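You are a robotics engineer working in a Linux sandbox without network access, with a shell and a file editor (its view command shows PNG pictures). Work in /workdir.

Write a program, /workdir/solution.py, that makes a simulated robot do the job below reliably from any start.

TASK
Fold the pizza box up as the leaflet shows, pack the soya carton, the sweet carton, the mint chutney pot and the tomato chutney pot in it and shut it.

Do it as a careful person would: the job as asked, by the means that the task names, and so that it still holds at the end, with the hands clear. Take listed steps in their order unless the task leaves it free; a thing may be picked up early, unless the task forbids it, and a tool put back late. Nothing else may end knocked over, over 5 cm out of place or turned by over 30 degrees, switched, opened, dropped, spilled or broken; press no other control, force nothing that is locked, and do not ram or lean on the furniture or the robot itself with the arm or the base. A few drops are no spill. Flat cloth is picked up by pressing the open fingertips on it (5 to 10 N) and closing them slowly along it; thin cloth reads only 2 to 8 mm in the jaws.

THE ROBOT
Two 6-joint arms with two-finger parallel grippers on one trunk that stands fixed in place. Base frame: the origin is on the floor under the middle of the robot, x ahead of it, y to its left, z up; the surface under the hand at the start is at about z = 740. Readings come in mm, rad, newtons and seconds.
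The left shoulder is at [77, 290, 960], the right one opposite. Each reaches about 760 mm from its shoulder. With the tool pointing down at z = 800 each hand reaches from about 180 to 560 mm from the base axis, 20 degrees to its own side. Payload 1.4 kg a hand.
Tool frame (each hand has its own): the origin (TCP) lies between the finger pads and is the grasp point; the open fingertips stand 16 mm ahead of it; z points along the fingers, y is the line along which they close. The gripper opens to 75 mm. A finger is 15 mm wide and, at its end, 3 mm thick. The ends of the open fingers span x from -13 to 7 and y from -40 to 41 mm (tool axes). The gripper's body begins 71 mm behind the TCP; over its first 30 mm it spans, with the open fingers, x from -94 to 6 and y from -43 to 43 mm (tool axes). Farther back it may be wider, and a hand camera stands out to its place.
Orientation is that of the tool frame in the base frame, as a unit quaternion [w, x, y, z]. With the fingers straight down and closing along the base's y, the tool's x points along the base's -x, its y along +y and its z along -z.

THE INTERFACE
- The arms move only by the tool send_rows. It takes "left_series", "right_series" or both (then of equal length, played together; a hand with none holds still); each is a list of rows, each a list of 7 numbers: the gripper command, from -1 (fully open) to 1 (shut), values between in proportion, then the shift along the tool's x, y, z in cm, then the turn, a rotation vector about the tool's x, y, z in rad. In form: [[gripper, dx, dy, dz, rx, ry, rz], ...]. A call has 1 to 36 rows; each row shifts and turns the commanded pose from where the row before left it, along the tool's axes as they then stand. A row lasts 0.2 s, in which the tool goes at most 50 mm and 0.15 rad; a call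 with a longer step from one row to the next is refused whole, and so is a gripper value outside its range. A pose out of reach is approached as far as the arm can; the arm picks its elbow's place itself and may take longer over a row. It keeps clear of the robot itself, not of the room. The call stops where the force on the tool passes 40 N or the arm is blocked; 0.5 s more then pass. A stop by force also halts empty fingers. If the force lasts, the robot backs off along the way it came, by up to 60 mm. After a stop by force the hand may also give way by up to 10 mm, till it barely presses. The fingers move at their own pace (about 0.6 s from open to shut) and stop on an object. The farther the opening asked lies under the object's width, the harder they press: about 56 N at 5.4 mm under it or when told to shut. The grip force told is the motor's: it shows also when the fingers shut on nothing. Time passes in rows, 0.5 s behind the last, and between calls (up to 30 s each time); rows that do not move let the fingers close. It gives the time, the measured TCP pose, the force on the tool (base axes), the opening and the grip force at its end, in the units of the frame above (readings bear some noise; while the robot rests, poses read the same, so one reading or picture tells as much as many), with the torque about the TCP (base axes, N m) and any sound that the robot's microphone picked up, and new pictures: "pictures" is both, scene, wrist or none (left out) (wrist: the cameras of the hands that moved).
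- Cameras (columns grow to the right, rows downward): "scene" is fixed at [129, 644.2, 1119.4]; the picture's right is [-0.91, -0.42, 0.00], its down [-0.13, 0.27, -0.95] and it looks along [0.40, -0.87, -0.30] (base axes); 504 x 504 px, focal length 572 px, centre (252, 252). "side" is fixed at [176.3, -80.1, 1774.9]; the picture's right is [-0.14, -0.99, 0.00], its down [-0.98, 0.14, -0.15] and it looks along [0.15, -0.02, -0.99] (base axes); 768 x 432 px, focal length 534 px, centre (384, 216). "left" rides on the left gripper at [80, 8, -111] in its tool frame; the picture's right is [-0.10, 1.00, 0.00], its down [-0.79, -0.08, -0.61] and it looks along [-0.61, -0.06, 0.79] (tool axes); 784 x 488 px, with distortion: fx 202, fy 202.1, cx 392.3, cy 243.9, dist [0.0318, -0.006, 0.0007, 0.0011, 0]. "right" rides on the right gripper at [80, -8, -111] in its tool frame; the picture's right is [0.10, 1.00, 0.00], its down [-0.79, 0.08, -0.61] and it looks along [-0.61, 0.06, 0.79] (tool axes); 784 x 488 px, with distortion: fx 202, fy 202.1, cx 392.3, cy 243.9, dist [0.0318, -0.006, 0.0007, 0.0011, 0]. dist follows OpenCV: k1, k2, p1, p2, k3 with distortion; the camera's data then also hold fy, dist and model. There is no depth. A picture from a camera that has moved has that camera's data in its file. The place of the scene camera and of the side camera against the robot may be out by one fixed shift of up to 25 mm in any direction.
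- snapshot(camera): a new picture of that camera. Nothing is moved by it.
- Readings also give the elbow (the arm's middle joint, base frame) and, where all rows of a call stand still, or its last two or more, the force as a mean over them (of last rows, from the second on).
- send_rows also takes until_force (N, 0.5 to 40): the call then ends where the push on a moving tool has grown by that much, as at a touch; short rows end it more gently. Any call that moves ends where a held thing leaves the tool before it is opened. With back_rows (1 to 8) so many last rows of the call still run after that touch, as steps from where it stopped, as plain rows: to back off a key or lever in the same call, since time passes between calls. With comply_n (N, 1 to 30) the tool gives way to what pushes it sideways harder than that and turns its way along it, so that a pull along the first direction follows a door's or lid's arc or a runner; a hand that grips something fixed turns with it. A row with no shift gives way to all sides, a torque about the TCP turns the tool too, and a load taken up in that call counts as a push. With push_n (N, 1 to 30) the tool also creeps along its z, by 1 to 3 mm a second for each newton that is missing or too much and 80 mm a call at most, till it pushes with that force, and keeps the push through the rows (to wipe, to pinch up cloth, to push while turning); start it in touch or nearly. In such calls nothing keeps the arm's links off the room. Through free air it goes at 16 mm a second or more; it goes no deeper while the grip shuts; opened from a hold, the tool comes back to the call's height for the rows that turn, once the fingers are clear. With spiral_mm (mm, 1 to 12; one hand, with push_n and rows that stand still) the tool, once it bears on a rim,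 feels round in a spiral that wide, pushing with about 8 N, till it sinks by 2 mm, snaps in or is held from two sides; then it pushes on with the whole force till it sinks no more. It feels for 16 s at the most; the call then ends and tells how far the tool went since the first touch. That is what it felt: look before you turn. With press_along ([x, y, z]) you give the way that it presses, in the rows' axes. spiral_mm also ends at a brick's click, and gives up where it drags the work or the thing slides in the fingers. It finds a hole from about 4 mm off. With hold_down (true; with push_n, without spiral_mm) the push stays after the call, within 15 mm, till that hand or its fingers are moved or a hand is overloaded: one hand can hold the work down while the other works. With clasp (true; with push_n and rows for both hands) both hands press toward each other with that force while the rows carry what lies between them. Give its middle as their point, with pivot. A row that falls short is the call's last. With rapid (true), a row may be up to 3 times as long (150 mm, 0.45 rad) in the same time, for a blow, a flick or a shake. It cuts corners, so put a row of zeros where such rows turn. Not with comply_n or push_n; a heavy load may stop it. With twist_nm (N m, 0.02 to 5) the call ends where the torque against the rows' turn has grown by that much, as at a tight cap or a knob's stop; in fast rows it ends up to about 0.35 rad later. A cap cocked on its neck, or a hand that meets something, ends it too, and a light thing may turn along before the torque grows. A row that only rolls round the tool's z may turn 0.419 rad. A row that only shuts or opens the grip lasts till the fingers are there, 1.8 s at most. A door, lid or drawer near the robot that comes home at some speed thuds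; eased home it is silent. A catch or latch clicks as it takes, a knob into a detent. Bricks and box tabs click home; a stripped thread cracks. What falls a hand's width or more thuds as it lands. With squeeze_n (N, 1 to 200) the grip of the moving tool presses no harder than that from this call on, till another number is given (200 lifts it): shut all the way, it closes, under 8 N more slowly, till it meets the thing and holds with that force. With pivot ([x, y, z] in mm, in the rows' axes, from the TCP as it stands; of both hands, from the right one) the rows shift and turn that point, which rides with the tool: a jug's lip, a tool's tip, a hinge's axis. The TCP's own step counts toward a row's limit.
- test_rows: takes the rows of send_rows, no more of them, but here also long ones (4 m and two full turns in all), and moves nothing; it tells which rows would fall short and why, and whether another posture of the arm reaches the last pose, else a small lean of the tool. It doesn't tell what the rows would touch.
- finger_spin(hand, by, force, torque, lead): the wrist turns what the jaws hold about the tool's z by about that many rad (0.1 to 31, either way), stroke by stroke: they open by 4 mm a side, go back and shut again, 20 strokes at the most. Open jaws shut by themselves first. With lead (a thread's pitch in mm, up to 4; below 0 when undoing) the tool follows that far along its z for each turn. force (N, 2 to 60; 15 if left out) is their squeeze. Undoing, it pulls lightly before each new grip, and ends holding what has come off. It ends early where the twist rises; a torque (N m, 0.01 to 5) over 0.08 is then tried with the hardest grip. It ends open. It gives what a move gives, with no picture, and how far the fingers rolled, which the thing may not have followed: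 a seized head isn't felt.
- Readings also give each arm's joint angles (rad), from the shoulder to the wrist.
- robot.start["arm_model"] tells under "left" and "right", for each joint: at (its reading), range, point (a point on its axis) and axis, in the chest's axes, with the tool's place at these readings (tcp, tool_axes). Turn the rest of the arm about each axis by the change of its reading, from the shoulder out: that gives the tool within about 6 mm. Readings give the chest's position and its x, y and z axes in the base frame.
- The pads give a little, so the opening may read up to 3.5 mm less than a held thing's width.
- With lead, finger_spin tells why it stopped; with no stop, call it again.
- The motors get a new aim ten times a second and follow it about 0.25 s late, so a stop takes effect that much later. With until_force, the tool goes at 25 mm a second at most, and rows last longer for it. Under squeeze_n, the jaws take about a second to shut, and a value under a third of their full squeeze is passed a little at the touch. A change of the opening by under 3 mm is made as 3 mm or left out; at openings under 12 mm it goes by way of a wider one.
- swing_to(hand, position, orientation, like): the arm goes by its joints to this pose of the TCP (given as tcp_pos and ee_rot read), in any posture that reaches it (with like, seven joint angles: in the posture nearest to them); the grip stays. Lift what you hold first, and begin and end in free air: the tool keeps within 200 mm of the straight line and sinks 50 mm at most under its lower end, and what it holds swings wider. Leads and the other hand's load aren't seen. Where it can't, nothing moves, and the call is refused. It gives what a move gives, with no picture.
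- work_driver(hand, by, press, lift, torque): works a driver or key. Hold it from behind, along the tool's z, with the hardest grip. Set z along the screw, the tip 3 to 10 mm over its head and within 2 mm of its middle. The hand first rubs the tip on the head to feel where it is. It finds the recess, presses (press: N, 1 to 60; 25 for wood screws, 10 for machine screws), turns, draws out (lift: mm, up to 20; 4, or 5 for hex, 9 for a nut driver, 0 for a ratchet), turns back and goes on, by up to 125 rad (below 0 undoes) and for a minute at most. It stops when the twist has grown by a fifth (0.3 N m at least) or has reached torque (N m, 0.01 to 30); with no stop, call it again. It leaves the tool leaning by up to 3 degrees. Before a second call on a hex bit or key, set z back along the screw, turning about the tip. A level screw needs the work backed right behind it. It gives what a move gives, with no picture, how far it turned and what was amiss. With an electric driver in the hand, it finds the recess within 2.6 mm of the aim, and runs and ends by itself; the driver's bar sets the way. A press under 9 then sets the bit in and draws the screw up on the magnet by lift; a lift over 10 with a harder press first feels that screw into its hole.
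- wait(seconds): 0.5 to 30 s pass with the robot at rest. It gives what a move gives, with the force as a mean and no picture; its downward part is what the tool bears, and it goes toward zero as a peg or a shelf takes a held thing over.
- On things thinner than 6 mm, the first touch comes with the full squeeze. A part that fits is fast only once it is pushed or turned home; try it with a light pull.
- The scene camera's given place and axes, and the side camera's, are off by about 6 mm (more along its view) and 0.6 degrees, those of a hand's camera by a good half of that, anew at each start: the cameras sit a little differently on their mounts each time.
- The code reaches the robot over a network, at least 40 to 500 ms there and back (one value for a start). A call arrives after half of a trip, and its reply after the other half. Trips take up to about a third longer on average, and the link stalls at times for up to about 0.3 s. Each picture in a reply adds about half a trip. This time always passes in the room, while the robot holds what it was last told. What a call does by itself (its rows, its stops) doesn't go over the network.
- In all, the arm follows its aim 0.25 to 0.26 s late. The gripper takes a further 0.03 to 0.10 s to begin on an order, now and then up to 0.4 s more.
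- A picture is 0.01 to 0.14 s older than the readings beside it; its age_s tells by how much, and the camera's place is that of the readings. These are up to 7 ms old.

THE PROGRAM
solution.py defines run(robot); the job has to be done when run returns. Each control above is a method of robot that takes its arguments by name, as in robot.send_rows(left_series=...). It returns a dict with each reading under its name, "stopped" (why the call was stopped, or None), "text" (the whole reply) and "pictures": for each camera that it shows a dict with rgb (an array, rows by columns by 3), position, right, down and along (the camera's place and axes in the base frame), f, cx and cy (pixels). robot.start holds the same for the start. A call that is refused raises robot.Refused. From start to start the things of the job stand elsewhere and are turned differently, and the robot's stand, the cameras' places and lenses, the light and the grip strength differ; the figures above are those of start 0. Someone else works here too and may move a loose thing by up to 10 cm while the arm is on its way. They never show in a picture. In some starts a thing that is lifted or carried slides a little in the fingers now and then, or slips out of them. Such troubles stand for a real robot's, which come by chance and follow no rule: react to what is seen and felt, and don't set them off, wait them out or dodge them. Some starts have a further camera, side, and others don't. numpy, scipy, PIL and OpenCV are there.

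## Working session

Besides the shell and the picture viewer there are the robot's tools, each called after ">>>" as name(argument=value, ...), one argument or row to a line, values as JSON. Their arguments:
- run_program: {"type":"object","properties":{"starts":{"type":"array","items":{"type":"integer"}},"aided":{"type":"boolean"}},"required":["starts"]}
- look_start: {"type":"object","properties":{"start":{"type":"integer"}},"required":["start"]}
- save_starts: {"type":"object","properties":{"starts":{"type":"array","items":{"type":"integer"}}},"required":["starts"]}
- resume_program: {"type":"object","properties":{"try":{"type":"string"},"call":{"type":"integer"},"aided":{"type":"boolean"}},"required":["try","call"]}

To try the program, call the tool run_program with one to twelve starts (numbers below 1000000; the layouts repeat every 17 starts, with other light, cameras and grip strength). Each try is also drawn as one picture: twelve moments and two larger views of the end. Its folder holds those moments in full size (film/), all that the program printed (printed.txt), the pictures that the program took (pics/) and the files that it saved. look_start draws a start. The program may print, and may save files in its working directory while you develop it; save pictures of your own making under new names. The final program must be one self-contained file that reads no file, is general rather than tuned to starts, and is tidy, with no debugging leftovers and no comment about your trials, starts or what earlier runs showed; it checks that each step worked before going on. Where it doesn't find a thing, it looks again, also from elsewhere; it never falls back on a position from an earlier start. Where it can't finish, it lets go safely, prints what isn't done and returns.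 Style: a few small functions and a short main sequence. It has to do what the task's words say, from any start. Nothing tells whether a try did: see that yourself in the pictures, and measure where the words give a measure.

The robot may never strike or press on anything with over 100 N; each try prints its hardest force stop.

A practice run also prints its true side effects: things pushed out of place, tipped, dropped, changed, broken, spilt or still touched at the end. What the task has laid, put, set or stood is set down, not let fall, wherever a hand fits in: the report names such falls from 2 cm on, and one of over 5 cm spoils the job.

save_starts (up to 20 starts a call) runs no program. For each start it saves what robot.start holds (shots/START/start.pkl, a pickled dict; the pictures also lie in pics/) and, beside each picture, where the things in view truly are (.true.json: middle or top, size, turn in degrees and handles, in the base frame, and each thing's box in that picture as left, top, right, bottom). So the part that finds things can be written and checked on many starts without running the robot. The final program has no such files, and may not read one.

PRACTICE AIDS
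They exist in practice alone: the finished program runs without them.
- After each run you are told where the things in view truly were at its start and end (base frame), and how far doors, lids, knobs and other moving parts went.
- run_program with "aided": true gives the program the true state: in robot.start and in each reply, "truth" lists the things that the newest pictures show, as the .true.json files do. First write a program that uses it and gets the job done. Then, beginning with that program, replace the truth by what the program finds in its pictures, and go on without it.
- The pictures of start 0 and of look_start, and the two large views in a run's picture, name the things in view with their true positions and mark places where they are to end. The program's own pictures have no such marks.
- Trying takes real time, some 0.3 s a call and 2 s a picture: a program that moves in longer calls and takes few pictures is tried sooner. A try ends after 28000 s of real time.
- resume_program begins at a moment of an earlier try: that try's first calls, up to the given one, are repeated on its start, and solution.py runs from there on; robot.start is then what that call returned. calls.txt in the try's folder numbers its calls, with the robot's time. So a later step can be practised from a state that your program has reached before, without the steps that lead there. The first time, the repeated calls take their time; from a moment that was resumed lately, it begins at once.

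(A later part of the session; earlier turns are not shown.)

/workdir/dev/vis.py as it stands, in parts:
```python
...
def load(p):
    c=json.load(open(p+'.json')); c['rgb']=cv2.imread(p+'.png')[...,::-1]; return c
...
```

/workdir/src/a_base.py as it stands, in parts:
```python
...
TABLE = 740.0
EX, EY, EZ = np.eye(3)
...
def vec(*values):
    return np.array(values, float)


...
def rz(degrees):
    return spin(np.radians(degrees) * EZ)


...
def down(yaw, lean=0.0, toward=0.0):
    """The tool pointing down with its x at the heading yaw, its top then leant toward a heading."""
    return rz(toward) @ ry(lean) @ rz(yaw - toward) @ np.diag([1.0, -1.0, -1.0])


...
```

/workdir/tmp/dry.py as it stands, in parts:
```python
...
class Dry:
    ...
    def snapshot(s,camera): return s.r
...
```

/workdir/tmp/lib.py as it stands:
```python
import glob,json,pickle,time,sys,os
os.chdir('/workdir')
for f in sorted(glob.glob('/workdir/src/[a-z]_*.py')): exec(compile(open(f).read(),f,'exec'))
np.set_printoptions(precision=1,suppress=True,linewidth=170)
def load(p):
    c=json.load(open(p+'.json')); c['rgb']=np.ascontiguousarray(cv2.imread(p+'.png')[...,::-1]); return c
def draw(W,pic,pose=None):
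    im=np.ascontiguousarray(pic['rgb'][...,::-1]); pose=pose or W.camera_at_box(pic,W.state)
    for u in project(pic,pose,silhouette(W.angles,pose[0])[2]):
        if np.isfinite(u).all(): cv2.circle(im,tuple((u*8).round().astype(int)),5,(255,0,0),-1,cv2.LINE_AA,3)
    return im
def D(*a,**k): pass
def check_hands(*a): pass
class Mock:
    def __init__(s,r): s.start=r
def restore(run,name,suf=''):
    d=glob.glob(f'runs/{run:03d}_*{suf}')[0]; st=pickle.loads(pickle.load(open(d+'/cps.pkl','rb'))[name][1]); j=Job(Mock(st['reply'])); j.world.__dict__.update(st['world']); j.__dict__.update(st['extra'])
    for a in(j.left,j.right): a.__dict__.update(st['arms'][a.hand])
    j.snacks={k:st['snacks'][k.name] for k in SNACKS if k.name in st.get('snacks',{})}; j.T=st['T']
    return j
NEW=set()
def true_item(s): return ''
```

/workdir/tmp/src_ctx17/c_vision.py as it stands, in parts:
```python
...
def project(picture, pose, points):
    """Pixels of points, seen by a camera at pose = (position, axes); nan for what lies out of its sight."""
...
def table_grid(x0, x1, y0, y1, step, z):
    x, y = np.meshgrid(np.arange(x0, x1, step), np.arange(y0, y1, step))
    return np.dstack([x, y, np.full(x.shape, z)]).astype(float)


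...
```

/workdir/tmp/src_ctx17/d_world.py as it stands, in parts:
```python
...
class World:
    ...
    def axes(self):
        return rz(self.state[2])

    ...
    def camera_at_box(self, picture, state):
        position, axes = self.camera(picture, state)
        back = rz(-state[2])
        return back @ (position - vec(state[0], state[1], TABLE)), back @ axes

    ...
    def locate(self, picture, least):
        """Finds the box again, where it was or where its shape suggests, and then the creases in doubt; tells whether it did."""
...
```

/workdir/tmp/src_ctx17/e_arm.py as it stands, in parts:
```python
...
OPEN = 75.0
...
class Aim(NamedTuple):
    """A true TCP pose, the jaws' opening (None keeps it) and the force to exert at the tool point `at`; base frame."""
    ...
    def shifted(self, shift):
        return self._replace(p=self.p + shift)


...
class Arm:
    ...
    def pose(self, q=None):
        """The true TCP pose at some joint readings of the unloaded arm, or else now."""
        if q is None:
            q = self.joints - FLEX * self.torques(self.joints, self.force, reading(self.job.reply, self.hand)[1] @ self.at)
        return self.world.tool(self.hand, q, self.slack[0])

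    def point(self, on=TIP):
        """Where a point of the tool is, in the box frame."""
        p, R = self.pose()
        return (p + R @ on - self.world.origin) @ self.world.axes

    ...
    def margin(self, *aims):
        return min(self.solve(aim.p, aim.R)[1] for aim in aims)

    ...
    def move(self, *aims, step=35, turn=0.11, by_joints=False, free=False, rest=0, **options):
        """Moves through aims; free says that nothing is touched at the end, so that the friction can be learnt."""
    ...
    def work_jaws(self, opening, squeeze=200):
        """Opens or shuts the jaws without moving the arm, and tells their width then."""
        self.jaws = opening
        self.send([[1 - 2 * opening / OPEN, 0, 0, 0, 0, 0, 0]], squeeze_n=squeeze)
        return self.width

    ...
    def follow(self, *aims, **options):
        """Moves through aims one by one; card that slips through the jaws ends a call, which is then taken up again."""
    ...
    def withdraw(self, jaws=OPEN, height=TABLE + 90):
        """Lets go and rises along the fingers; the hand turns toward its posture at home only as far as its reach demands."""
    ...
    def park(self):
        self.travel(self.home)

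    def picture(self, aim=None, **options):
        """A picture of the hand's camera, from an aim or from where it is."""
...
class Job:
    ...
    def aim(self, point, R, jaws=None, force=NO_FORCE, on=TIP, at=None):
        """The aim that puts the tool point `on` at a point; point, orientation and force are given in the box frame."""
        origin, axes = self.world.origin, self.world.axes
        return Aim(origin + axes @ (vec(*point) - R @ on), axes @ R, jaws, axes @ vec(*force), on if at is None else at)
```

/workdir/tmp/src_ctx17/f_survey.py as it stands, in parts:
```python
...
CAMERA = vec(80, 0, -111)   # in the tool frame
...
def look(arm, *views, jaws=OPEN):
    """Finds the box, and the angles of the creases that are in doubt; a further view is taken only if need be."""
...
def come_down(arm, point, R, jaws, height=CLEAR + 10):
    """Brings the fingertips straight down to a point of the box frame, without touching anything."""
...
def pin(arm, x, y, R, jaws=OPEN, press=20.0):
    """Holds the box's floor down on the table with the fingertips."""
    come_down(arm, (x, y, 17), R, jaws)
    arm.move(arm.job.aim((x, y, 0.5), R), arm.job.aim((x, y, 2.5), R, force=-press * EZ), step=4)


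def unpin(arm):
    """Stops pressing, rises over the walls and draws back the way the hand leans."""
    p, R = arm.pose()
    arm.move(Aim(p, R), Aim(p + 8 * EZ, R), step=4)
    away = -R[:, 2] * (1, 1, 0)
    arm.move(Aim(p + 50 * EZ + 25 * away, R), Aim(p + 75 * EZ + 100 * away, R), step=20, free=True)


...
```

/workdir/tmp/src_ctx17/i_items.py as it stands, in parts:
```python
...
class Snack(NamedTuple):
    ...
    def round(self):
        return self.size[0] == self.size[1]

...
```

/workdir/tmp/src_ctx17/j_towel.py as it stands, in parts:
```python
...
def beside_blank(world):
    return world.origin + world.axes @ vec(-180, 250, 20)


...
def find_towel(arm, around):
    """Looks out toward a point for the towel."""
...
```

View /workdir/tmp/a.png

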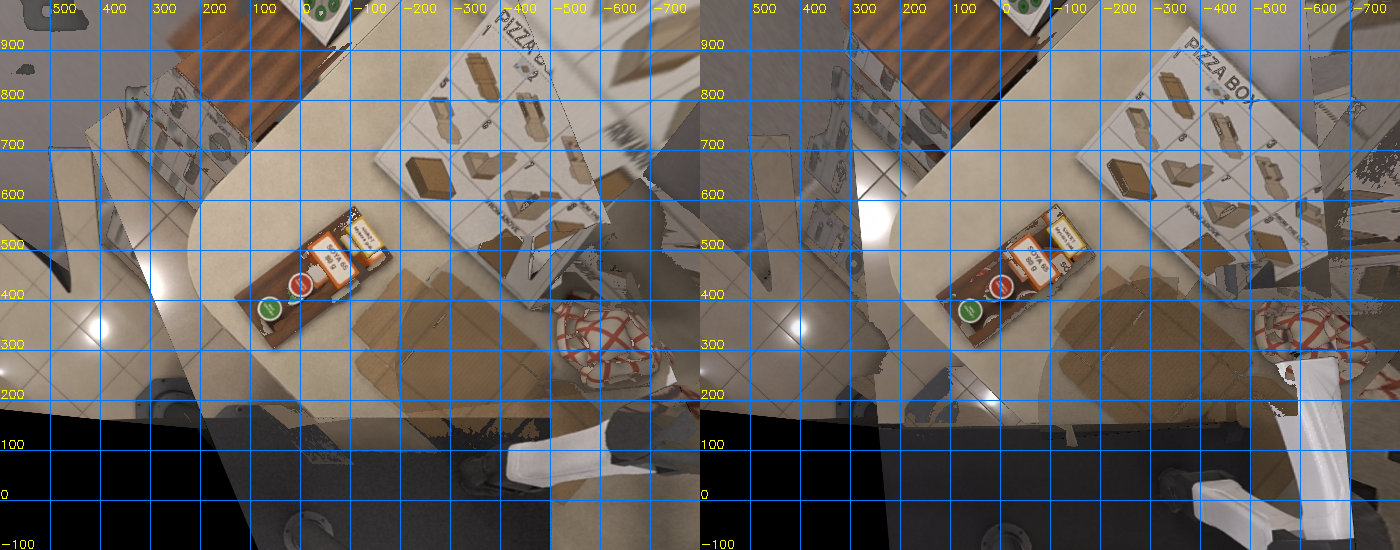

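```bash
cd /workdir && for r in 085_start14 086_start8 087_start14 088_start14 089_start8 090_start8 091_start14 117_start14; do echo "=== $r"; awk '/^def experiment/{f=1} f' runs/$r/solution.py | cut -c1-170 | head -14; grep -v '^\s*$' runs/$r/printed.txt | tail -4 | cut -c1-130; done 2>&1 | head -150; python3 tmp/top9.py 8 14; cat tmp/crop.py
```

```text
=== 085_start14
def experiment(j):
    place_box(j.right, PACKING_PLACE, 25); cp('a')
    found=find_towel(j.right, beside_blank(j.world)); cp('b')
    pin(j.left, 24, 176, down(-80, 47, -70), 0, 20)
    away=rz(heading(found-j.left.pose()[0]))@EX
    move_towel(j.right, found, j.towel, away)
    j.right.park(); unpin(j.left); j.left.park(); find_towel(j.right, j.towel); look(j.right)
62 towel there 3.6  box(346,-85,1,199,0)
69 towel [ 614.2 -282.5  760. ] 3361 [632.0, -269.0, 752.0] 
70 look 204/209 [330.2 -94.2 197.5] 
70 end t=205 
=== 086_start8
def experiment(j):
    place_box(j.right, PACKING_PLACE, 25); cp('a')
    found=find_towel(j.right, beside_blank(j.world)); cp('b')
    pin(j.left, 24, 176, down(-80, 47, -70), 0, 20)
    away=rz(heading(found-j.left.pose()[0]))@EX
    move_towel(j.right, found, j.towel, away)
    j.right.park(); unpin(j.left); j.left.park(); find_towel(j.right, j.towel); look(j.right)
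65 look 228/228 [355.7 -94.7 190.2] 
66 towel None 560 [537.0, -428.0, 758.0] 
EXC TypeError("unsupported operand type(s) for -: 'NoneType' and 'float'") ['experiment:1839']
71 end t=197  flap=1 w-=1
=== 087_start14
def experiment(j):
    found=find_towel(j.right, beside_blank(j.world))
    pin(j.left, -20, 165, down(-80, 47, -70), 0, 25); cp('c')
    arm=j.right; away=rz(heading(found-j.left.pose()[0]))@EX
    hold=lambda p,jaws=None: reaching(arm,p,25,jaws)
    g=found-25*away
    arm.travel(hold(g+80*EZ,OPEN),squeeze_n=200); arm.move(hold(g-10*EZ),step=12); D('grip',arm.work_jaws(0,200))
    for h in range(30,200,25):
        a=hold(g+h*EZ)
        if arm.margin(a)<0.02: break
        arm.follow(a,step=10); D('pull',h, arm.pose()[0] - a.p, vec(*arm.job.reply['right_force']), arm.width, SPY.T['towel']['centre'])
        if h in(55,105,155): snap('left','right')
59 pull 130 [-17.5  -0.7 -22.2] [-2.8 -1.2 -7.6] 7.2 [538.0, -344.0, 825.0]  lid=30
60 pull 155 [-20.1   0.5 -26.2] [ 1.5 -0.2 -9. ] 7.2 [534.0, -342.0, 843.0]  lid=38
63 pull 180 [-24.5   2.1 -30.2] [ -5.5  -0.7 -10.1] 7.2 [528.0, -336.0, 861.0]  lid=45
63 end t=171 
=== 088_start14
def experiment(j):
    W=j.world; found=find_towel(j.right, beside_blank(j.world))
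    pin(j.left, -30, 20, down(-60, 42, -60)); cp('c')
    end=W.origin+W.axes@vec(-140,470,20)
    move_towel(j.right, found, j.towel, np.linspace(found,end,7))
    j.right.park(); unpin(j.left); j.left.park(); find_towel(j.right, j.towel); look(j.right)
59 towel there 10.1  box(376,-90,0,191,0)
66 towel [ 608.2 -324.5  760. ] 1164 [594.0, -328.0, 756.0]  lid=2
67 look 190/192 [359.5 -92.4 190.2] 
67 end t=199 
=== 089_start8
def experiment(j):
    W=j.world; found=find_towel(j.right, beside_blank(j.world))
    pin(j.left, -30, 20, down(-60, 42, -60)); cp('c')
    end=W.origin+W.axes@vec(-140,470,20)
    move_towel(j.right, found, j.towel, np.linspace(found,end,7))
    j.right.park(); unpin(j.left); j.left.park(); find_towel(j.right, j.towel); look(j.right)
76 pull [-85.8 357.3  19.5] [-12.   27.6 -10. ] [-3.9  5.6  0.7] 5.2 [542.0, -430.0, 755.0] 
77 pull [-86.9 359.8  16.5] [-18.9  43.2 -12.6] [-4.6  7.9  1.2] 5.2 [542.0, -431.0, 754.0]  flap=-1
EXC Stopped('the right hand fell short') ['experiment:1841', 'move_towel:1548', 'follow:720', 'move:688']
79 end t=206 
=== 090_start8
def experiment(j):
    W=j.world; arm=j.right; found=find_towel(j.right, beside_blank(j.world))
    RL=down(-60, 42, -60); pin(j.left, -30, 20, RL, press=30)
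    g=(found-W.origin)@W.axes+vec(-10,15,-6); way=rz(heading(g-vec(-30,20,0)))@EX
    R=down(45,42,60)
    come_down(arm,g,R,OPEN,100); D('grip',arm.work_jaws(0,200)); F=0; far=0
    for i in range(24):
        a=j.aim(g+(far+20)*way+6*EZ,R,force=F*way)
        if arm.margin(a)<0.02 or far>190 or F>28: break
        j.left.move(j.aim((-30,20,2.5),RL,force=-30*EZ-0.35*F*way)); arm.follow(a,step=8)
        before,far=far,(arm.point()-g)@way
        D('pull',F,far,vec(*j.reply['right_force']),arm.width)
        F=F+4 if far<before+10 else F
    SPY.snapshot(camera='left'); SPY.snapshot(camera='right')
66 towel [ 523.1 -419.9  760. ] 2332 [537.0, -428.0, 758.0] 
EXC Stuck('the right hand cannot reach [ 532. -443.  852.]') ['experiment:1842', 'come_down:849', 'travel:744', 'move:676']
72 end t=194 
=== 091_start14
def experiment(j):
    W=j.world; arm=j.right; found=find_towel(j.right, beside_blank(j.world))
    RL=down(-60, 42, -60); pin(j.left, -30, 20, RL, press=30)
    g=(found-W.origin)@W.axes+vec(-10,15,-6); way=rz(heading(g-vec(-30,20,0)))@EX
    R=down(45,42,60)
    come_down(arm,g,R,OPEN,100); D('grip',arm.work_jaws(0,200)); F=0; far=0
    for i in range(24):
        a=j.aim(g+(far+20)*way+6*EZ,R,force=F*way)
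        if arm.margin(a)<0.02 or far>190 or F>28: break
        j.left.move(j.aim((-30,20,2.5),RL,force=-30*EZ-0.35*F*way)); arm.follow(a,step=8)
        before,far=far,(arm.point()-g)@way
        D('pull',F,far,vec(*j.reply['right_force']),arm.width)
        F=F+4 if far<before+10 else F
    SPY.snapshot(camera='left'); SPY.snapshot(camera='right')
55 pull 0 12.4 [-6.4  3.3  0.8] 4.3  back=1
57 pull 0 20.6 [-8.1  4.3  1.3] 4.3 
59 pull 4 40.7 [-6.3  3.6 -0.2] 4.0 
61 end t=171 
=== 117_start14
def experiment(j):
    for arm in sorted((j.left, j.right), key=lambda arm: -SIDE[arm.hand] * arm.pose()[0][1]):
        arm.swing(arm.home)
    arm=j.right; W=j.world
    survey(arm, np.arange(96, 265, 6.0) - W.state[2])
    t=find_towel(arm, beside_blank(W)); sh=links('right')[0][1]; inward=rz(heading(sh-t))@EX
    def hold(h,jaws=None,d=vec(0,0,0)):
        p=t+back*inward+h*EZ+d
        return reaching(arm,p,np.interp(np.linalg.norm((p-sh)[:2]),(470,600,650),(25,44,52)),jaws)
    for back in range(5,70,5):
        if arm.margin(hold(70),hold(-13))>0.03: break
    T=lambda:SPY.T.get('towel',{}).get('centre')
    arm.picture(hold(70,OPEN)); arm.move(hold(-10),step=12,pictures='wrist'); arm.work_jaws(0,40); D('grip',back,arm.width,T())
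    for h in (15,40,65,90):
14 lift 40 [ 0.7 -0.8 -2.5] 4.3 [694.0, -263.0, 778.0]  box(422,-89,15,209,5)
15 lift 65 [ 0.2 -1.6 -2.6] 4.3 [692.0, -263.0, 794.0]  box(422,-89,24,210,8)
16 lift 90 [ 0.6 -0.7 -2.8] 4.3 [691.0, -263.0, 813.0]  box(425,-91,35,210,11)
16 end t=42 
8 ['scene', 'right', 'left', 'side']
14 ['scene', 'right', 'left', 'side']
# crop.py cols scale x0,y0,x1,y1 run:start:name ...
import sys,cv2,glob,numpy as np
cols,k=int(sys.argv[1]),float(sys.argv[2]); x0,y0,x1,y1=map(int,sys.argv[3].split(',')); I=[]
for a in sys.argv[4:]:
    run,s,n=a.split(':'); f=sorted(glob.glob(f'/workdir/runs/{int(run):03d}_start{s}/pics/{n}*.png'))[-1]
    im=cv2.imread(f)[y0:y1,x0:x1]; im=(255*(im/255.)**0.7).astype(np.uint8)
    im=cv2.resize(im,None,fx=k,fy=k,interpolation=cv2.INTER_CUBIC); cv2.putText(im,f"{s}:{f.split('/')[-1][:-4]}",(4,16),0,.5,(0,255,255),1); I.append(im)
while len(I)%cols: I.append(I[0]*0)
cv2.imwrite('/workdir/tmp/a.png',np.vstack([np.hstack(I[i:i+cols]) for i in range(0,len(I),cols)]))
```

View /workdir/tmp/a.png

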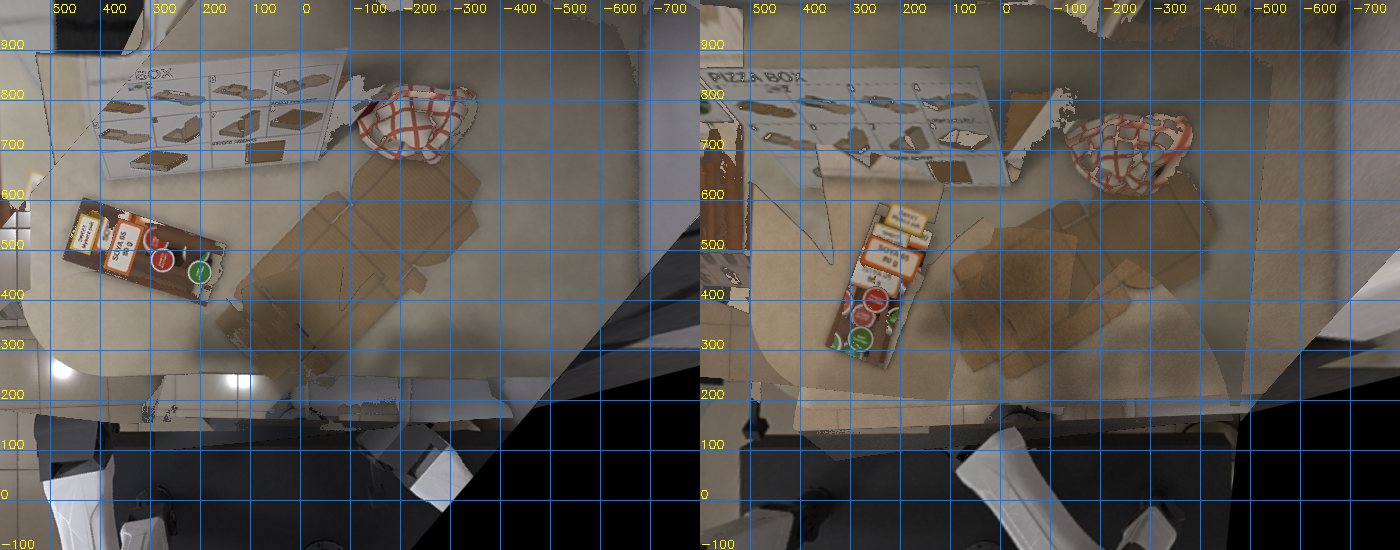

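```bash
cd /workdir && for r in 105_start8 108_start8 110_start8 103_start14 087_start14; do ls runs/$r/pics/*.png | tail -4 | xargs -n1 basename | tr '\n' ' '; ls runs/$r/film | tail -2 | tr '\n' ' '; echo; done; python3 - <<'E'
import cv2,glob,numpy as np
I=[]
for r in ['105_start8','108_start8','110_start8']:
    fs=sorted(glob.glob(f'/workdir/runs/{r}/pics/*.png'))
    row=[cv2.imread([f for f in fs if c in f][-1])[:400,72:712] for c in('left','right')]+[cv2.imread(sorted(glob.glob(f'/workdir/runs/{r}/film/*.png'))[-1])[:400,100:450]]
    I.append(np.hstack(row))
cv2.imwrite('/workdir/tmp/a.png',(255*(np.vstack(I)/255.)**.7).astype(np.uint8))
E
grep -h -A14 '"towel"' shots/9/pics/*.true.json | tr -d ' \n' | cut -c1-600; python3 - <<'E'
import json,glob
for f in glob.glob('/workdir/shots/*/pics/*.true.json'):
    T=json.load(open(f)); T=T if isinstance(T,list) else T['things']
    t=[t for t in T if t['name']=='towel']
    if t: print(f,t[0]); break
E
```

```text
306_right.png 308_right.png 310_left.png 311_right.png 10_450s.png 11_554s.png 
480_right.png 481_right.png 482_left.png 483_right.png 10_875s.png 11_894s.png 
480_right.png 481_right.png 482_left.png 483_right.png 10_894s.png 11_894s.png 
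085_right.png 086_right.png 088_left.png 089_right.png 10_178s.png 11_178s.png 

{"time_s":0.0,"things":[{"name":"pizzabox","centre":[274.0,-312.0,741.0],"size":[173.0,183.0,3.0],"yaw":139.0,"tilt":0,"foot_top_z":[740.0,743.0],"box":[-15,164,56,258]},{"name":"soyacarton","centre":[467.0,-66.0,764.0],"size":[100.0,52.0,32.0],"yaw":-143.0,"tilt":0,"foot_top_z":[748.0,780.0],"box":[144,251,223,302]},{"name":"pizzaboxinside","top":[273.0,-314.0,743.0],"size":[146.0,146.0],"yaw":139.0},{"name":"sweetcarton","centre":[515.0,-129.0,760.0],"size":[72.0,42.0,24.0],"yaw":-143.0,"tilt":0,"foot_top_z":[748.0,772.0],"box":[148,282,198,312]},{"name":"mintchutneypot","centre":[374.0,56.0
/workdir/shots/9/pics/000_side.true.json {'name': 'towel', 'centre': [306.0, -610.0, 763.0], 'corners': [[234.0, -567.0, 756.0], [273.0, -729.0, 741.0], [424.0, -538.0, 741.0], [347.0, -510.0, 743.0]], 'top_z': 808.0, 'own_corners': [[336.0, -664.0, 741.0], [261.0, -698.0, 741.0], [269.0, -690.0, 750.0], [413.0, -551.0, 741.0]], 'lies_open': 0.23, 'box': [399, 2, 490, 78]}ls: cannot access 'runs/087_start14/pics/*.png': No such file or directory
basename: missing operand
Try 'basename --help' for more information.
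ls: cannot access 'runs/087_start14/film': No such file or directory
```

View /workdir/tmp/a.png

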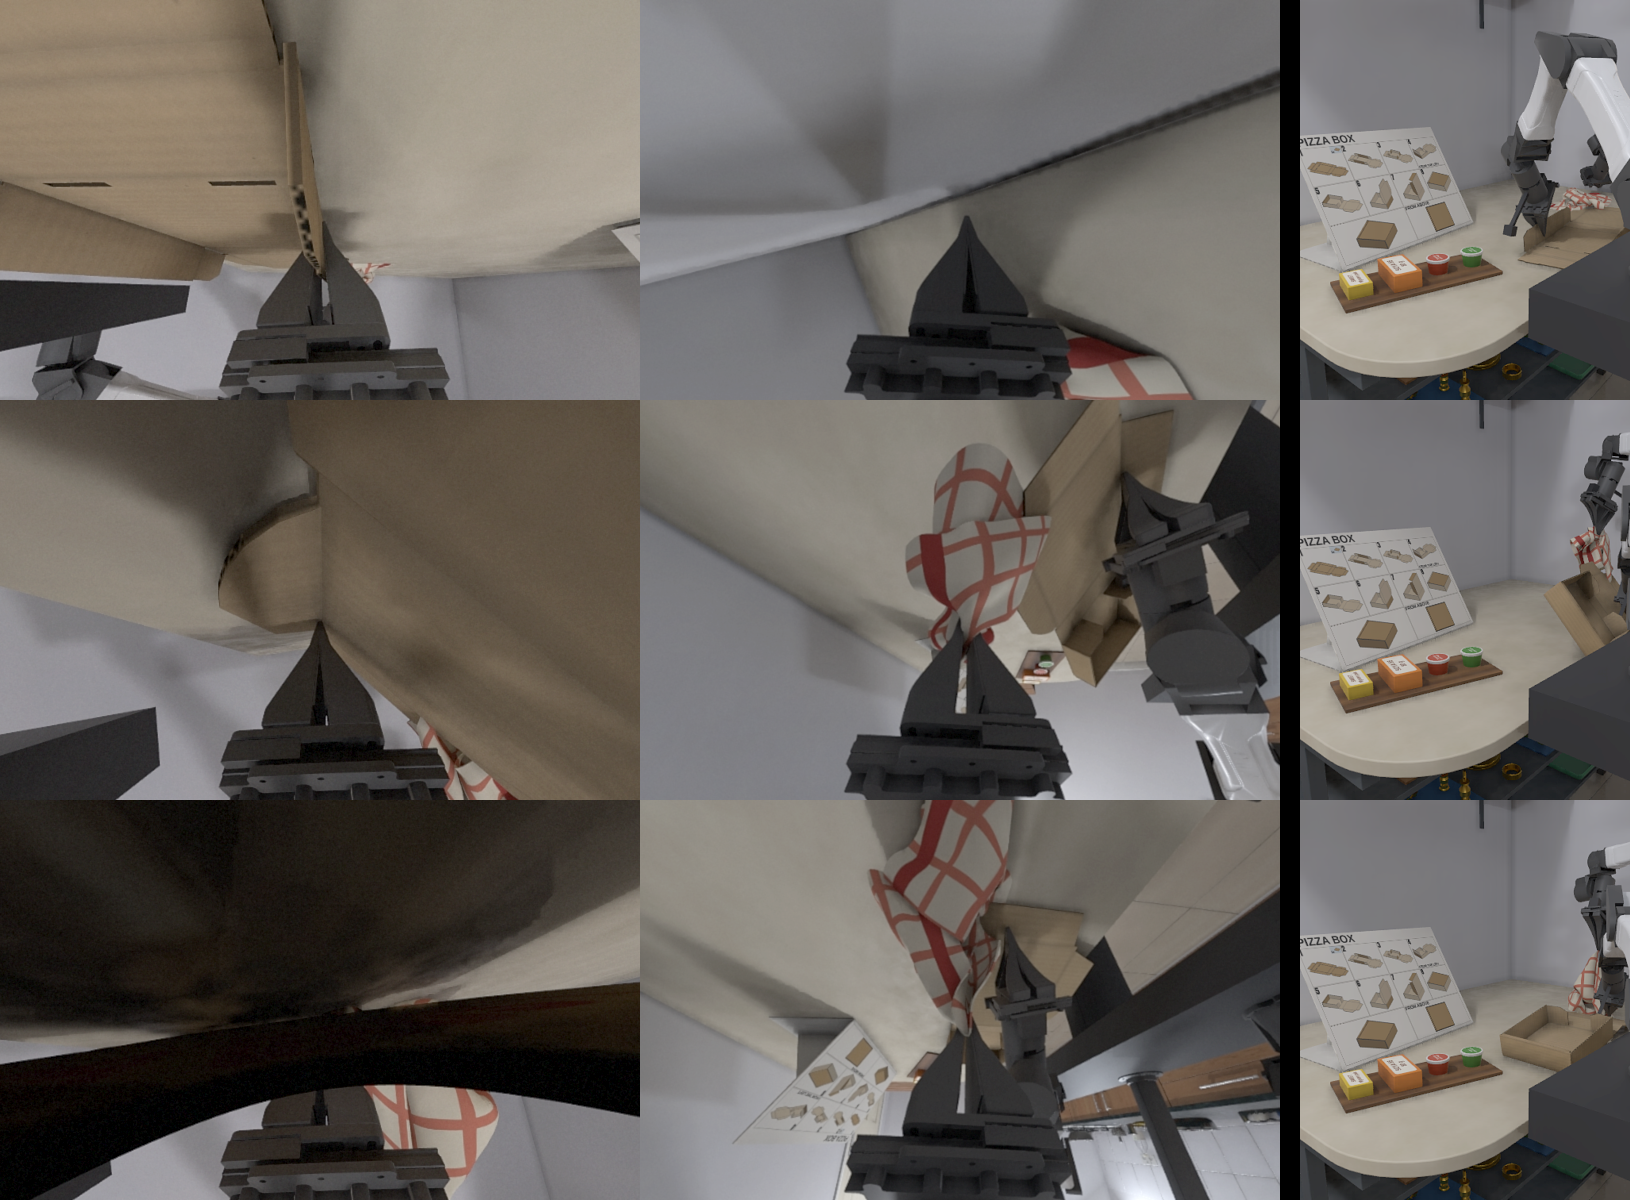

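```bash
cd /workdir && cat > dev/x7.py <<'E'
def experiment(j):
    W=j.world; arm=j.right; found=find_towel(j.right, beside_blank(j.world))
    if found is None: found=vec(*SPY.T['towel']['centre'])
    RL=down(-60, 42, -60); pin(j.left, -30, 20, RL, press=22)
    g=(found-W.origin)@W.axes+vec(0,10,-6)
    R=max([down(a,l,b) for a in(45,60,75) for l in(35,42,48) for b in(-30,0,30)],key=lambda R:min(0.1,arm.margin(j.aim(g+90*EZ,R),j.aim(g,R)))+min(0.1,arm.margin(j.aim(g+vec(-50,90,0),R),j.aim(g+vec(-70,150,0),R))))
    come_down(arm,g,R,OPEN,90); D('grip',g,arm.work_jaws(0,200)); F=2; way=rz(112)@EX; far=40
    log=lambda s:D(s,F,'t=%.0f'%j.reply['t'],(arm.point()-g)@way,vec(*j.reply['right_force']).round(),vec(*j.reply['left_force']).round(),j.left.point().round(1),arm.width)
    for i in range(26):
        a=j.aim(g+(far+15)*way+(24+F)*EZ,R,force=F*way)
        arm.follow(a,step=8)
        before,far=far,(arm.point()-g)@way
        if F>=8 and far<before+3: break
        F=F+2 if far<before+3 else F-2*(far>before+15)*(F>2)
    log('taut'); cp('taut')
    for i in range(6):
        arm.move(a,rest=70,pictures='wrist'); log('hold')
        far=(arm.point()-g)@way; a=j.aim(g+(far+15)*way+(24+F)*EZ,R,force=F*way)
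    SPY.snapshot(camera='left'); SPY.snapshot(camera='right'); D('fin')
E
python3 - <<'E'
import pickle,glob
for d in ['085_start14','086_start8','087_start14','089_start8']:
    try: print(d,{k:v[0] for k,v in pickle.load(open(f'/workdir/runs/{d}/cps.pkl','rb')).items()})
    except Exception as e: print(d,e)
E
./mk x7 85:a:14 86:a:8
```

```text
085_start14 {'a': 42, 'b': 43, 'end': 70}
086_start8 {'a': 65, 'b': 66, 'end': 71}
087_start14 {'c': 47, 'end': 63}
089_start8 {'c': 70, 'end': 79}
085_start14 42
086_start8 65
```

>>> resume_program(
  try="085_start14",
  call=42,
  aided=true,
)

```text
start 14: the program ran to its end; ended at 274 s after 40 calls; force stops 0; side effects: checked towel was pushed out of place; snack box is still touched; checked towel is still touched; picture: runs/129_start14/film.png
truly, at the start (base frame, mm): pizza box middle [427.0, -91.0, 742.0], turned -151.0 degrees; soya carton middle [456.0, 227.0, 764.0], turned -108.0 degrees; pizza box inside top [427.0, -92.0, 743.0], turned -151.0 degrees; sweet carton middle [531.0, 202.0, 760.0], turned -108.0 degrees; mint chutney pot middle [310.0, 275.0, 763.0], turned -108.0 degrees; tomato chutney pot middle [382.0, 252.0, 763.0], turned -108.0 degrees; pizza box right front ear middle [272.0, -43.0, 742.0], turned to 0.0 degrees (shut 90.0, open 0.0); snack board middle [420.0, 239.0, 744.0], turned -108.0 degrees; pizza box right side middle [329.0, -146.0, 742.0], turned to 0.1 degrees (shut 90.0, open 0.0); pizza box front wall middle [369.0, 11.0, 742.0], turned to -0.0 degrees (shut 90.0, open 0.0); pizza box wall top middle [355.0, 36.0, 742.0], turned to 0.0 degrees (shut 90.0, open 0.0); pizza box inner wall middle [342.0, 60.0, 742.0], turned to 0.0 degrees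 (shut 90.0, open 0.0); pizza box right back ear middle [386.0, -247.0, 742.0], turned to -0.0 degrees (shut 90.0, open 0.0); pizza box left front ear middle [466.0, 66.0, 742.0], turned to -0.0 degrees (shut 90.0, open 0.0); pizza box back wall middle [484.0, -193.0, 742.0], turned to 0.6 degrees (shut 90.0, open 0.0); pizza box left side middle [524.0, -36.0, 742.0], turned to -0.0 degrees (shut 90.0, open 0.0)
truly, at the end (base frame, mm): pizza box middle [376.0, -96.0, 741.0], turned -175.0 degrees; soya carton middle [456.0, 227.0, 764.0], turned -108.0 degrees; pizza box inside top [377.0, -98.0, 743.0], turned -175.0 degrees; sweet carton middle [531.0, 202.0, 760.0], turned -108.0 degrees; mint chutney pot middle [310.0, 275.0, 763.0], turned -108.0 degrees; tomato chutney pot middle [382.0, 252.0, 763.0], turned -108.0 degrees; towel middle [583.0, -442.0, 752.0], its own corners [[610.0, -475.0, 741.0], [550.0, -463.0, 741.0], [504.0, -475.0, 741.0], [716.0, -394.0, 741.0]], 25% lying open; pizza box left side middle [488.0, -85.0, 742.0], turned to 0.0 degrees (shut 90.0, open 0.0); pizza box back wall middle [387.0, -212.0, 742.0], turned to 1.2 degrees (shut 90.0, open 0.0); pizza box front wall middle [365.0, 20.0, 742.0], turned to 0.0 degrees (shut 90.0, open 0.0); pizza box right side middle [265.0, -106.0, 742.0], turned to 0.1 degrees (shut 90.0, open 0.0); pizza box left back ear middle [498.0, -201.0, 742.0], turned to 0.0 degrees (shut 90.0, open 0.0); pizza box wall top middle [363.0, 49.0, 742.0], turned to -0.0 degrees (shut 90.0, open 0.0); pizza box left front ear middle [476.0, 31.0, 742.0], turned to 0.0 degrees (shut 90.0, open 0.0); pizza box right back ear middle [276.0, -222.0, 742.0], turned to 0.0 degrees (shut 90.0, open 0.0); pizza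 box right front ear middle [254.0, 10.0, 742.0], turned to 0.0 degrees (shut 90.0, open 0.0)
truly, parts that move: pizza box right front ear turns from 90 (shut) to 0 (open) degrees: 0 at the start, 0 to 0 on the way, 0 at the end; pizza box right side turns from 90 (shut) to 0 (open) degrees: 0.1 at the start, 0.1 to 0.1 on the way, 0.1 at the end; pizza box front wall turns from 90 (shut) to 0 (open) degrees: -0 at the start, -0 to -0 on the way, 0 at the end; pizza box wall top turns from 90 (shut) to 0 (open) degrees: 0 at the start, 0 to 0 on the way, -0 at the end; pizza box inner wall turns from 90 (shut) to 0 (open) degrees: 0 at the start, 0 to 0 on the way, 0 at the end; pizza box right back ear turns from 90 (shut) to 0 (open) degrees: -0 at the start, -0 to -0 on the way, 0 at the end; pizza box left front ear turns from 90 (shut) to 0 (open) degrees: -0 at the start, -0 to -0 on the way, 0 at the end; pizza box back wall turns from 90 (shut) to 0 (open) degrees: 0.6 at the start, 0.4 to 1.4 on the way, 1.2 at the end
```

```bash
cd /workdir; grep -v '^\s*$' runs/129_start14/printed.txt | cut -c1-150; python3 - <<'E'
import cv2,glob,numpy as np
r='129_start14'
fs=sorted(glob.glob(f'/workdir/runs/{r}/pics/*.png')); print([f.split('/')[-1] for f in fs])
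row=[cv2.imread([f for f in fs if 'right' in f][i]) for i in(0,-1)]
cv2.imwrite('/workdir/tmp/a.png',(255*(np.hstack(row)/255.)**.7).astype(np.uint8))
E
```

```text
43 towel [ 540.8 -354.8  760. ] 2516 [555.0, -357.0, 761.0] 
54 grip [-179.7  272.    14. ] 1.8  w-=1
68 taut 8 t=178 144.4 [-11.  10.   2.] [ 1. -2. 22.] [-28.4  24.6   6.2] 1.8  back=1 box(373,-93,0,183,0)
70 hold 8 t=193 144.8 [-10.   8.   1.] [ 1. -2. 21.] [-29.5  25.4   7. ] 1.8 
72 hold 8 t=209 146.4 [-10.   9.   1.] [ 1. -3. 22.] [-30.   25.9   7.6] 1.8 
74 hold 8 t=225 147.9 [-10.   9.   1.] [ 1. -3. 21.] [-30.7  26.1   7.7] 1.8  box(375,-95,0,185,0)
76 hold 8 t=241 148.9 [-10.   9.   1.] [ 0. -3. 21.] [-31.2  26.5   8.1] 1.8 
78 hold 8 t=257 150.4 [-9.  9.  1.] [ 1. -4. 21.] [-31.7  26.9   8.4] 1.8 
80 hold 8 t=273 151.2 [-10.  10.   2.] [ 2. -3. 21.] [-32.1  27.1   8.2] 1.8 
82 fin 
82 end t=273 
['061_right.png', '062_right.png', '095_right.png', '098_right.png', '101_right.png', '104_right.png', '107_right.png', '110_right.png', '111_left.png', '112_right.png']
```

View /workdir/tmp/a.png

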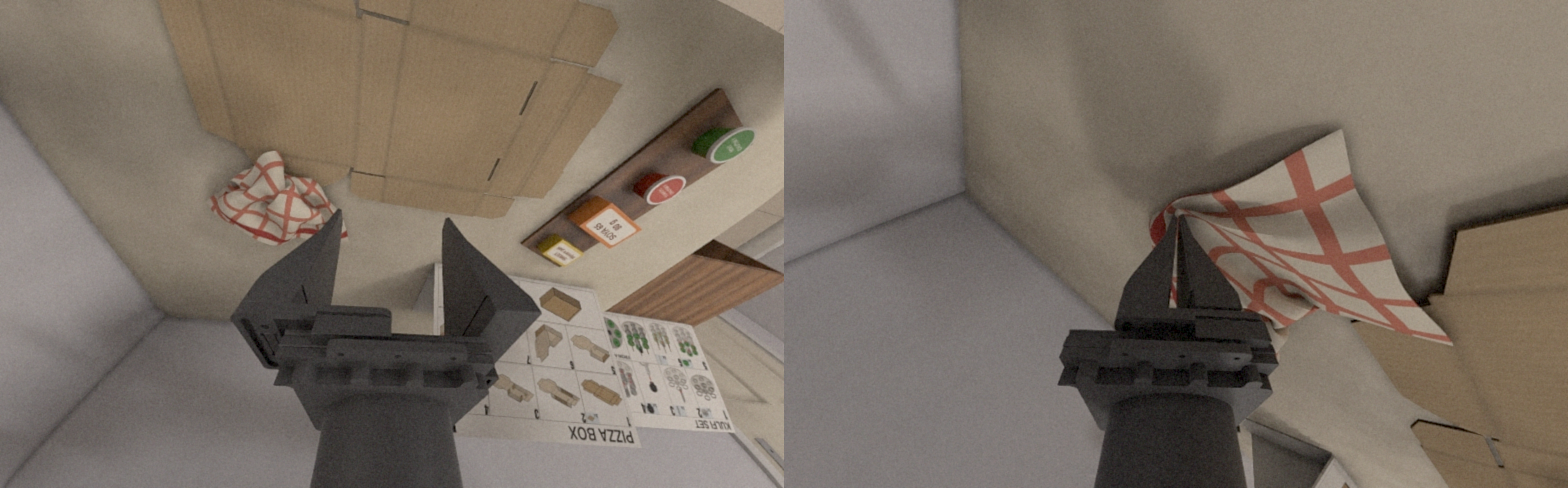

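```bash
cd /workdir && python3 - <<'E'
s=open('dev/x7.py').read()
s=s[:s.index("    for i in range(6):")]+'''    arm.follow(Aim(*arm.pose()),step=5); arm.work_jaws(OPEN); arm.move(Aim(*arm.pose()).shifted(W.axes@vec(30,-40,70))); unpin(j.left); j.left.park()
    look(arm); cp('spread'); out=[]
    for x,y,h,yaw in((-75,300,190,0),(-60,290,170,40),(-70,310,175,-40)):
        v=j.aim((x+30,y,h),down(yaw,15),OPEN,on=CAMERA)
        if arm.margin(v)>0.02:
            p=arm.picture(v); W.locate(p,58); cam=W.camera_at_box(p,W.state)
            out.append(cv2.remap(p['rgb'],project(p,cam,table_grid(-170,-20,230,400,0.33,3)).astype(np.float32),None,2))
    cv2.imwrite('catch.png',np.hstack(out)[...,::-1]); D('fin')
'''
open('dev/x8.py','w').write(s)
E
./mk x8 85:a:14 86:a:8
```

```text
085_start14 42
086_start8 65
```

>>> resume_program(
  try="085_start14",
  call=42,
  aided=true,
)

```text
start 14: the program ran to its end; ended at 182 s after 24 calls; force stops 0; side effects: checked towel was pushed out of place; snack box is still touched; picture: runs/130_start14/film.png
truly, at the start (base frame, mm): pizza box middle [427.0, -91.0, 742.0], turned -151.0 degrees; soya carton middle [456.0, 227.0, 764.0], turned -108.0 degrees; pizza box inside top [427.0, -92.0, 743.0], turned -151.0 degrees; sweet carton middle [531.0, 202.0, 760.0], turned -108.0 degrees; mint chutney pot middle [310.0, 275.0, 763.0], turned -108.0 degrees; tomato chutney pot middle [382.0, 252.0, 763.0], turned -108.0 degrees; pizza box right front ear middle [272.0, -43.0, 742.0], turned to 0.0 degrees (shut 90.0, open 0.0); snack board middle [420.0, 239.0, 744.0], turned -108.0 degrees; pizza box right side middle [329.0, -146.0, 742.0], turned to 0.1 degrees (shut 90.0, open 0.0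); pizza box front wall middle [369.0, 11.0, 742.0], turned to -0.0 degrees (shut 90.0, open 0.0); pizza box wall top middle [355.0, 36.0, 742.0], turned to 0.0 degrees (shut 90.0, open 0.0); pizza box inner wall middle [342.0, 60.0, 742.0], turned to 0.0 degrees (shut 90.0, open 0.0); pizza box right back ear middle [386.0, -247.0, 742.0], turned to -0.0 degrees (shut 90.0, open 0.0); pizza box left front ear middle [466.0, 66.0, 742.0], turned to -0.0 degrees (shut 90.0, open 0.0); pizza box back wall middle [484.0, -193.0, 742.0], turned to 0.6 degrees (shut 90.0, open 0.0); pizza box left side middle [524.0, -36.0, 742.0], turned to -0.0 degrees (shut 90.0, open 0.0)
truly, at the end (base frame, mm): pizza box middle [372.0, -92.0, 741.0], turned -177.0 degrees; soya carton middle [456.0, 227.0, 764.0], turned -108.0 degrees; pizza box inside top [372.0, -94.0, 743.0], turned -177.0 degrees; sweet carton middle [531.0, 202.0, 760.0], turned -108.0 degrees; mint chutney pot middle [310.0, 275.0, 763.0], turned -108.0 degrees; tomato chutney pot middle [382.0, 252.0, 763.0], turned -108.0 degrees; pizza box left side middle [483.0, -86.0, 741.0], turned to 0.0 degrees (shut 90.0, open 0.0); pizza box back wall middle [378.0, -209.0, 742.0], turned to 0.6 degrees (shut 90.0, open 0.0); pizza box front wall middle [366.0, 25.0, 741.0], turned to -0.0 degrees (shut 90.0, open 0.0); pizza box right side middle [260.0, -98.0, 742.0], turned to 0.1 degrees (shut 90.0, open 0.0); pizza box left back ear middle [489.0, -203.0, 741.0], turned to 0.0 degrees (shut 90.0, open 0.0); pizza box wall top middle [365.0, 53.0, 742.0], turned to -0.0 degrees (shut 90.0, open 0.0); pizza box left front ear middle [478.0, 31.0, 742.0], turned to 0.0 degrees (shut 90.0, open 0.0); pizza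 box right back ear middle [266.0, -214.0, 742.0], turned to 0.0 degrees (shut 90.0, open 0.0); pizza box right front ear middle [255.0, 20.0, 742.0], turned to 0.0 degrees (shut 90.0, open 0.0); pizza box inner wall middle [363.0, 81.0, 742.0], turned to -0.0 degrees (shut 90.0, open 0.0)
truly, parts that move: pizza box right front ear turns from 90 (shut) to 0 (open) degrees: 0 at the start, 0 to 0 on the way, 0 at the end; pizza box right side turns from 90 (shut) to 0 (open) degrees: 0.1 at the start, 0.1 to 0.1 on the way, 0.1 at the end; pizza box front wall turns from 90 (shut) to 0 (open) degrees: -0 at the start, -0 to -0 on the way, -0 at the end; pizza box wall top turns from 90 (shut) to 0 (open) degrees: 0 at the start, 0 to 0 on the way, -0 at the end; pizza box inner wall turns from 90 (shut) to 0 (open) degrees: 0 at the start, 0 to 0 on the way, -0 at the end; pizza box right back ear turns from 90 (shut) to 0 (open) degrees: -0 at the start, -0 to -0 on the way, 0 at the end; pizza box left front ear turns from 90 (shut) to 0 (open) degrees: -0 at the start, -0 to -0 on the way, 0 at the end; pizza box back wall turns from 90 (shut) to 0 (open) degrees: 0.6 at the start, 0.4 to 0.7 on the way, 0.6 at the end
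```

>>> resume_program(
  try="086_start8",
  call=65,
  aided=true,
)

```text
start 8: the program ran to its end; ended at 212 s after 15 calls; force stops 1, the hardest at 40 N; side effects: checked towel was pushed out of place; snack box is still touched; checked towel is still touched; picture: runs/131_start8/film.png
truly, at the start (base frame, mm): pizza box middle [426.0, -42.0, 742.0], turned -135.0 degrees; soya carton middle [509.0, 363.0, 764.0], turned -18.0 degrees; pizza box inside top [427.0, -44.0, 743.0], turned -135.0 degrees; sweet carton middle [534.0, 438.0, 760.0], turned -18.0 degrees; mint chutney pot middle [461.0, 218.0, 763.0], turned -19.0 degrees; tomato chutney pot middle [484.0, 289.0, 763.0], turned -18.0 degrees; pizza box right front ear middle [264.0, -39.0, 742.0], turned to 0.0 degrees (shut 90.0, open 0.0); pizza box front wall middle [343.0, 40.0, 742.0], turned to 0.0 degrees (shut 90.0, open 0.0); pizza box wall top middle [323.0, 60.0, 742.0], turned to 0.0 degrees (shut 90.0, open 0.0); pizza box inner wall middle [303.0, 80.0, 742.0], turned to 0.0 degrees (shut 90.0, open 0.0); pizza box right side middle [347.0, -122.0, 741.0], turned to 0.0 degrees (shut 90.0, open 0.0); pizza box left front ear middle [421.0, 119.0, 742.0], turned to 0.0 degrees (shut 90.0, open 0.0); pizza box left side middle [504.0, 37.0, 742.0], turned to -0.0 degrees (shut 90.0, open 0.0); pizza box right back ear middle [429.0, -203.0, 742.0], turned to 0.1 degrees (shut 90.0, open 0.0); snack board middle [497.0, 327.0, 744.0], turned -18.0 degrees; pizza box back wall middle [508.0, -125.0, 742.0], turned to 0.1 degrees (shut 90.0, open 0.0)
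truly, at the end (base frame, mm): pizza box middle [367.0, -95.0, 741.0], turned -168.0 degrees; soya carton middle [509.0, 363.0, 764.0], turned -18.0 degrees; pizza box inside top [368.0, -96.0, 743.0], turned -168.0 degrees; sweet carton middle [534.0, 438.0, 760.0], turned -18.0 degrees; mint chutney pot middle [461.0, 218.0, 763.0], turned -19.0 degrees; tomato chutney pot middle [484.0, 289.0, 763.0], turned -18.0 degrees; towel middle [554.0, -447.0, 754.0], its own corners [[567.0, -487.0, 741.0], [494.0, -529.0, 741.0], [496.0, -545.0, 746.0], [650.0, -352.0, 741.0]], 24% lying open; pizza box left side middle [477.0, -72.0, 742.0], turned to 0.0 degrees (shut 90.0, open 0.0); pizza box back wall middle [391.0, -209.0, 741.0], turned to 0.0 degrees (shut 90.0, open 0.0); pizza box front wall middle [344.0, 20.0, 742.0], turned to 0.0 degrees (shut 90.0, open 0.0); pizza box lid flap middle [435.0, -423.0, 743.0], turned to -0.3 degrees (shut 90.0, open 0.0); pizza box right side middle [258.0, -117.0, 742.0], turned to 0.0 degrees (shut 90.0, open 0.0); pizza box left back ear middle [500.0, -186.0, 742.0], turned to 1.1 degrees (shut 90.0, open 0.0); pizza box left front ear middle [453.0, 43.0, 742.0], turned to 0.0 degrees (shut 90.0, open 0.0); pizza box wall top middle [338.0, 48.0, 742.0], turned to 0.0 degrees (shut 90.0, open 0.0); pizza box right back ear middle [281.0, -231.0, 742.0], turned to 0.3 degrees (shut 90.0, open 0.0)
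truly, parts that move: pizza box right front ear turns from 90 (shut) to 0 (open) degrees: 0 at the start, 0 to 0 on the way, 0 at the end; pizza box front wall turns from 90 (shut) to 0 (open) degrees: 0 at the start, 0 to 0 on the way, 0 at the end; pizza box wall top turns from 90 (shut) to 0 (open) degrees: 0 at the start, 0 to 0 on the way, 0 at the end; pizza box inner wall turns from 90 (shut) to 0 (open) degrees: 0 at the start, 0 to 0 on the way, 0 at the end; pizza box right side turns from 90 (shut) to 0 (open) degrees: 0 at the start, 0 to 0 on the way, 0 at the end; pizza box left front ear turns from 90 (shut) to 0 (open) degrees: 0 at the start, 0 to 0 on the way, 0 at the end; pizza box left side turns from 90 (shut) to 0 (open) degrees: -0 at the start, -0.3 to -0 on the way, 0 at the end; pizza box right back ear turns from 90 (shut) to 0 (open) degrees: 0.1 at the start, 0 to 0.3 on the way, 0.3 at the end
```

```bash
cd /workdir && for r in 130_start14 131_start8; do grep -v '^\s*$' runs/$r/printed.txt | cut -c1-220; done
python3 - <<'E'
s=open('dev/x8.py').read()
s=s.replace("if F>=8 and far<before+3: break","if F>=4 and far<before+3: break").replace("arm.move(Aim(*arm.pose()).shifted(W.axes@vec(30,-40,70)))","arm.withdraw(OPEN,TABLE+110)")
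open('dev/x8.py','w').write(s)
E
./mk x8 85:a:14 86:a:8
```

```text
43 towel [ 540.8 -354.8  760. ] 2520 [555.0, -357.0, 761.0] 
55 grip [-179.7  272.    14. ] 0.7  w-=1
EXC Stuck('the right hand cannot reach [ 646. -619.  793.]') ['experiment:1990', 'follow:733', 'move:689']
66 end t=182 
66 towel [ 523.1 -419.9  760. ] 2314 [537.0, -428.0, 758.0] 
77 grip [-107.2  359.7   14. ] 2.3  lid=0 box(366,-93,0,191,0)
  ## stopped 79 row 2 (left hand): the force on the tool passed its limit at 40 N (the readings
EXC Stopped('stopped in row 2 (left hand): the force on the tool passed its limit at 40 N (the readings are from after the stop); the commanded pose is no ['experiment:1990', 'follow:733', 'move:697', 'send:683']
80 end t=212  box(367,-95,0,192,0)
085_start14 42
086_start8 65
```

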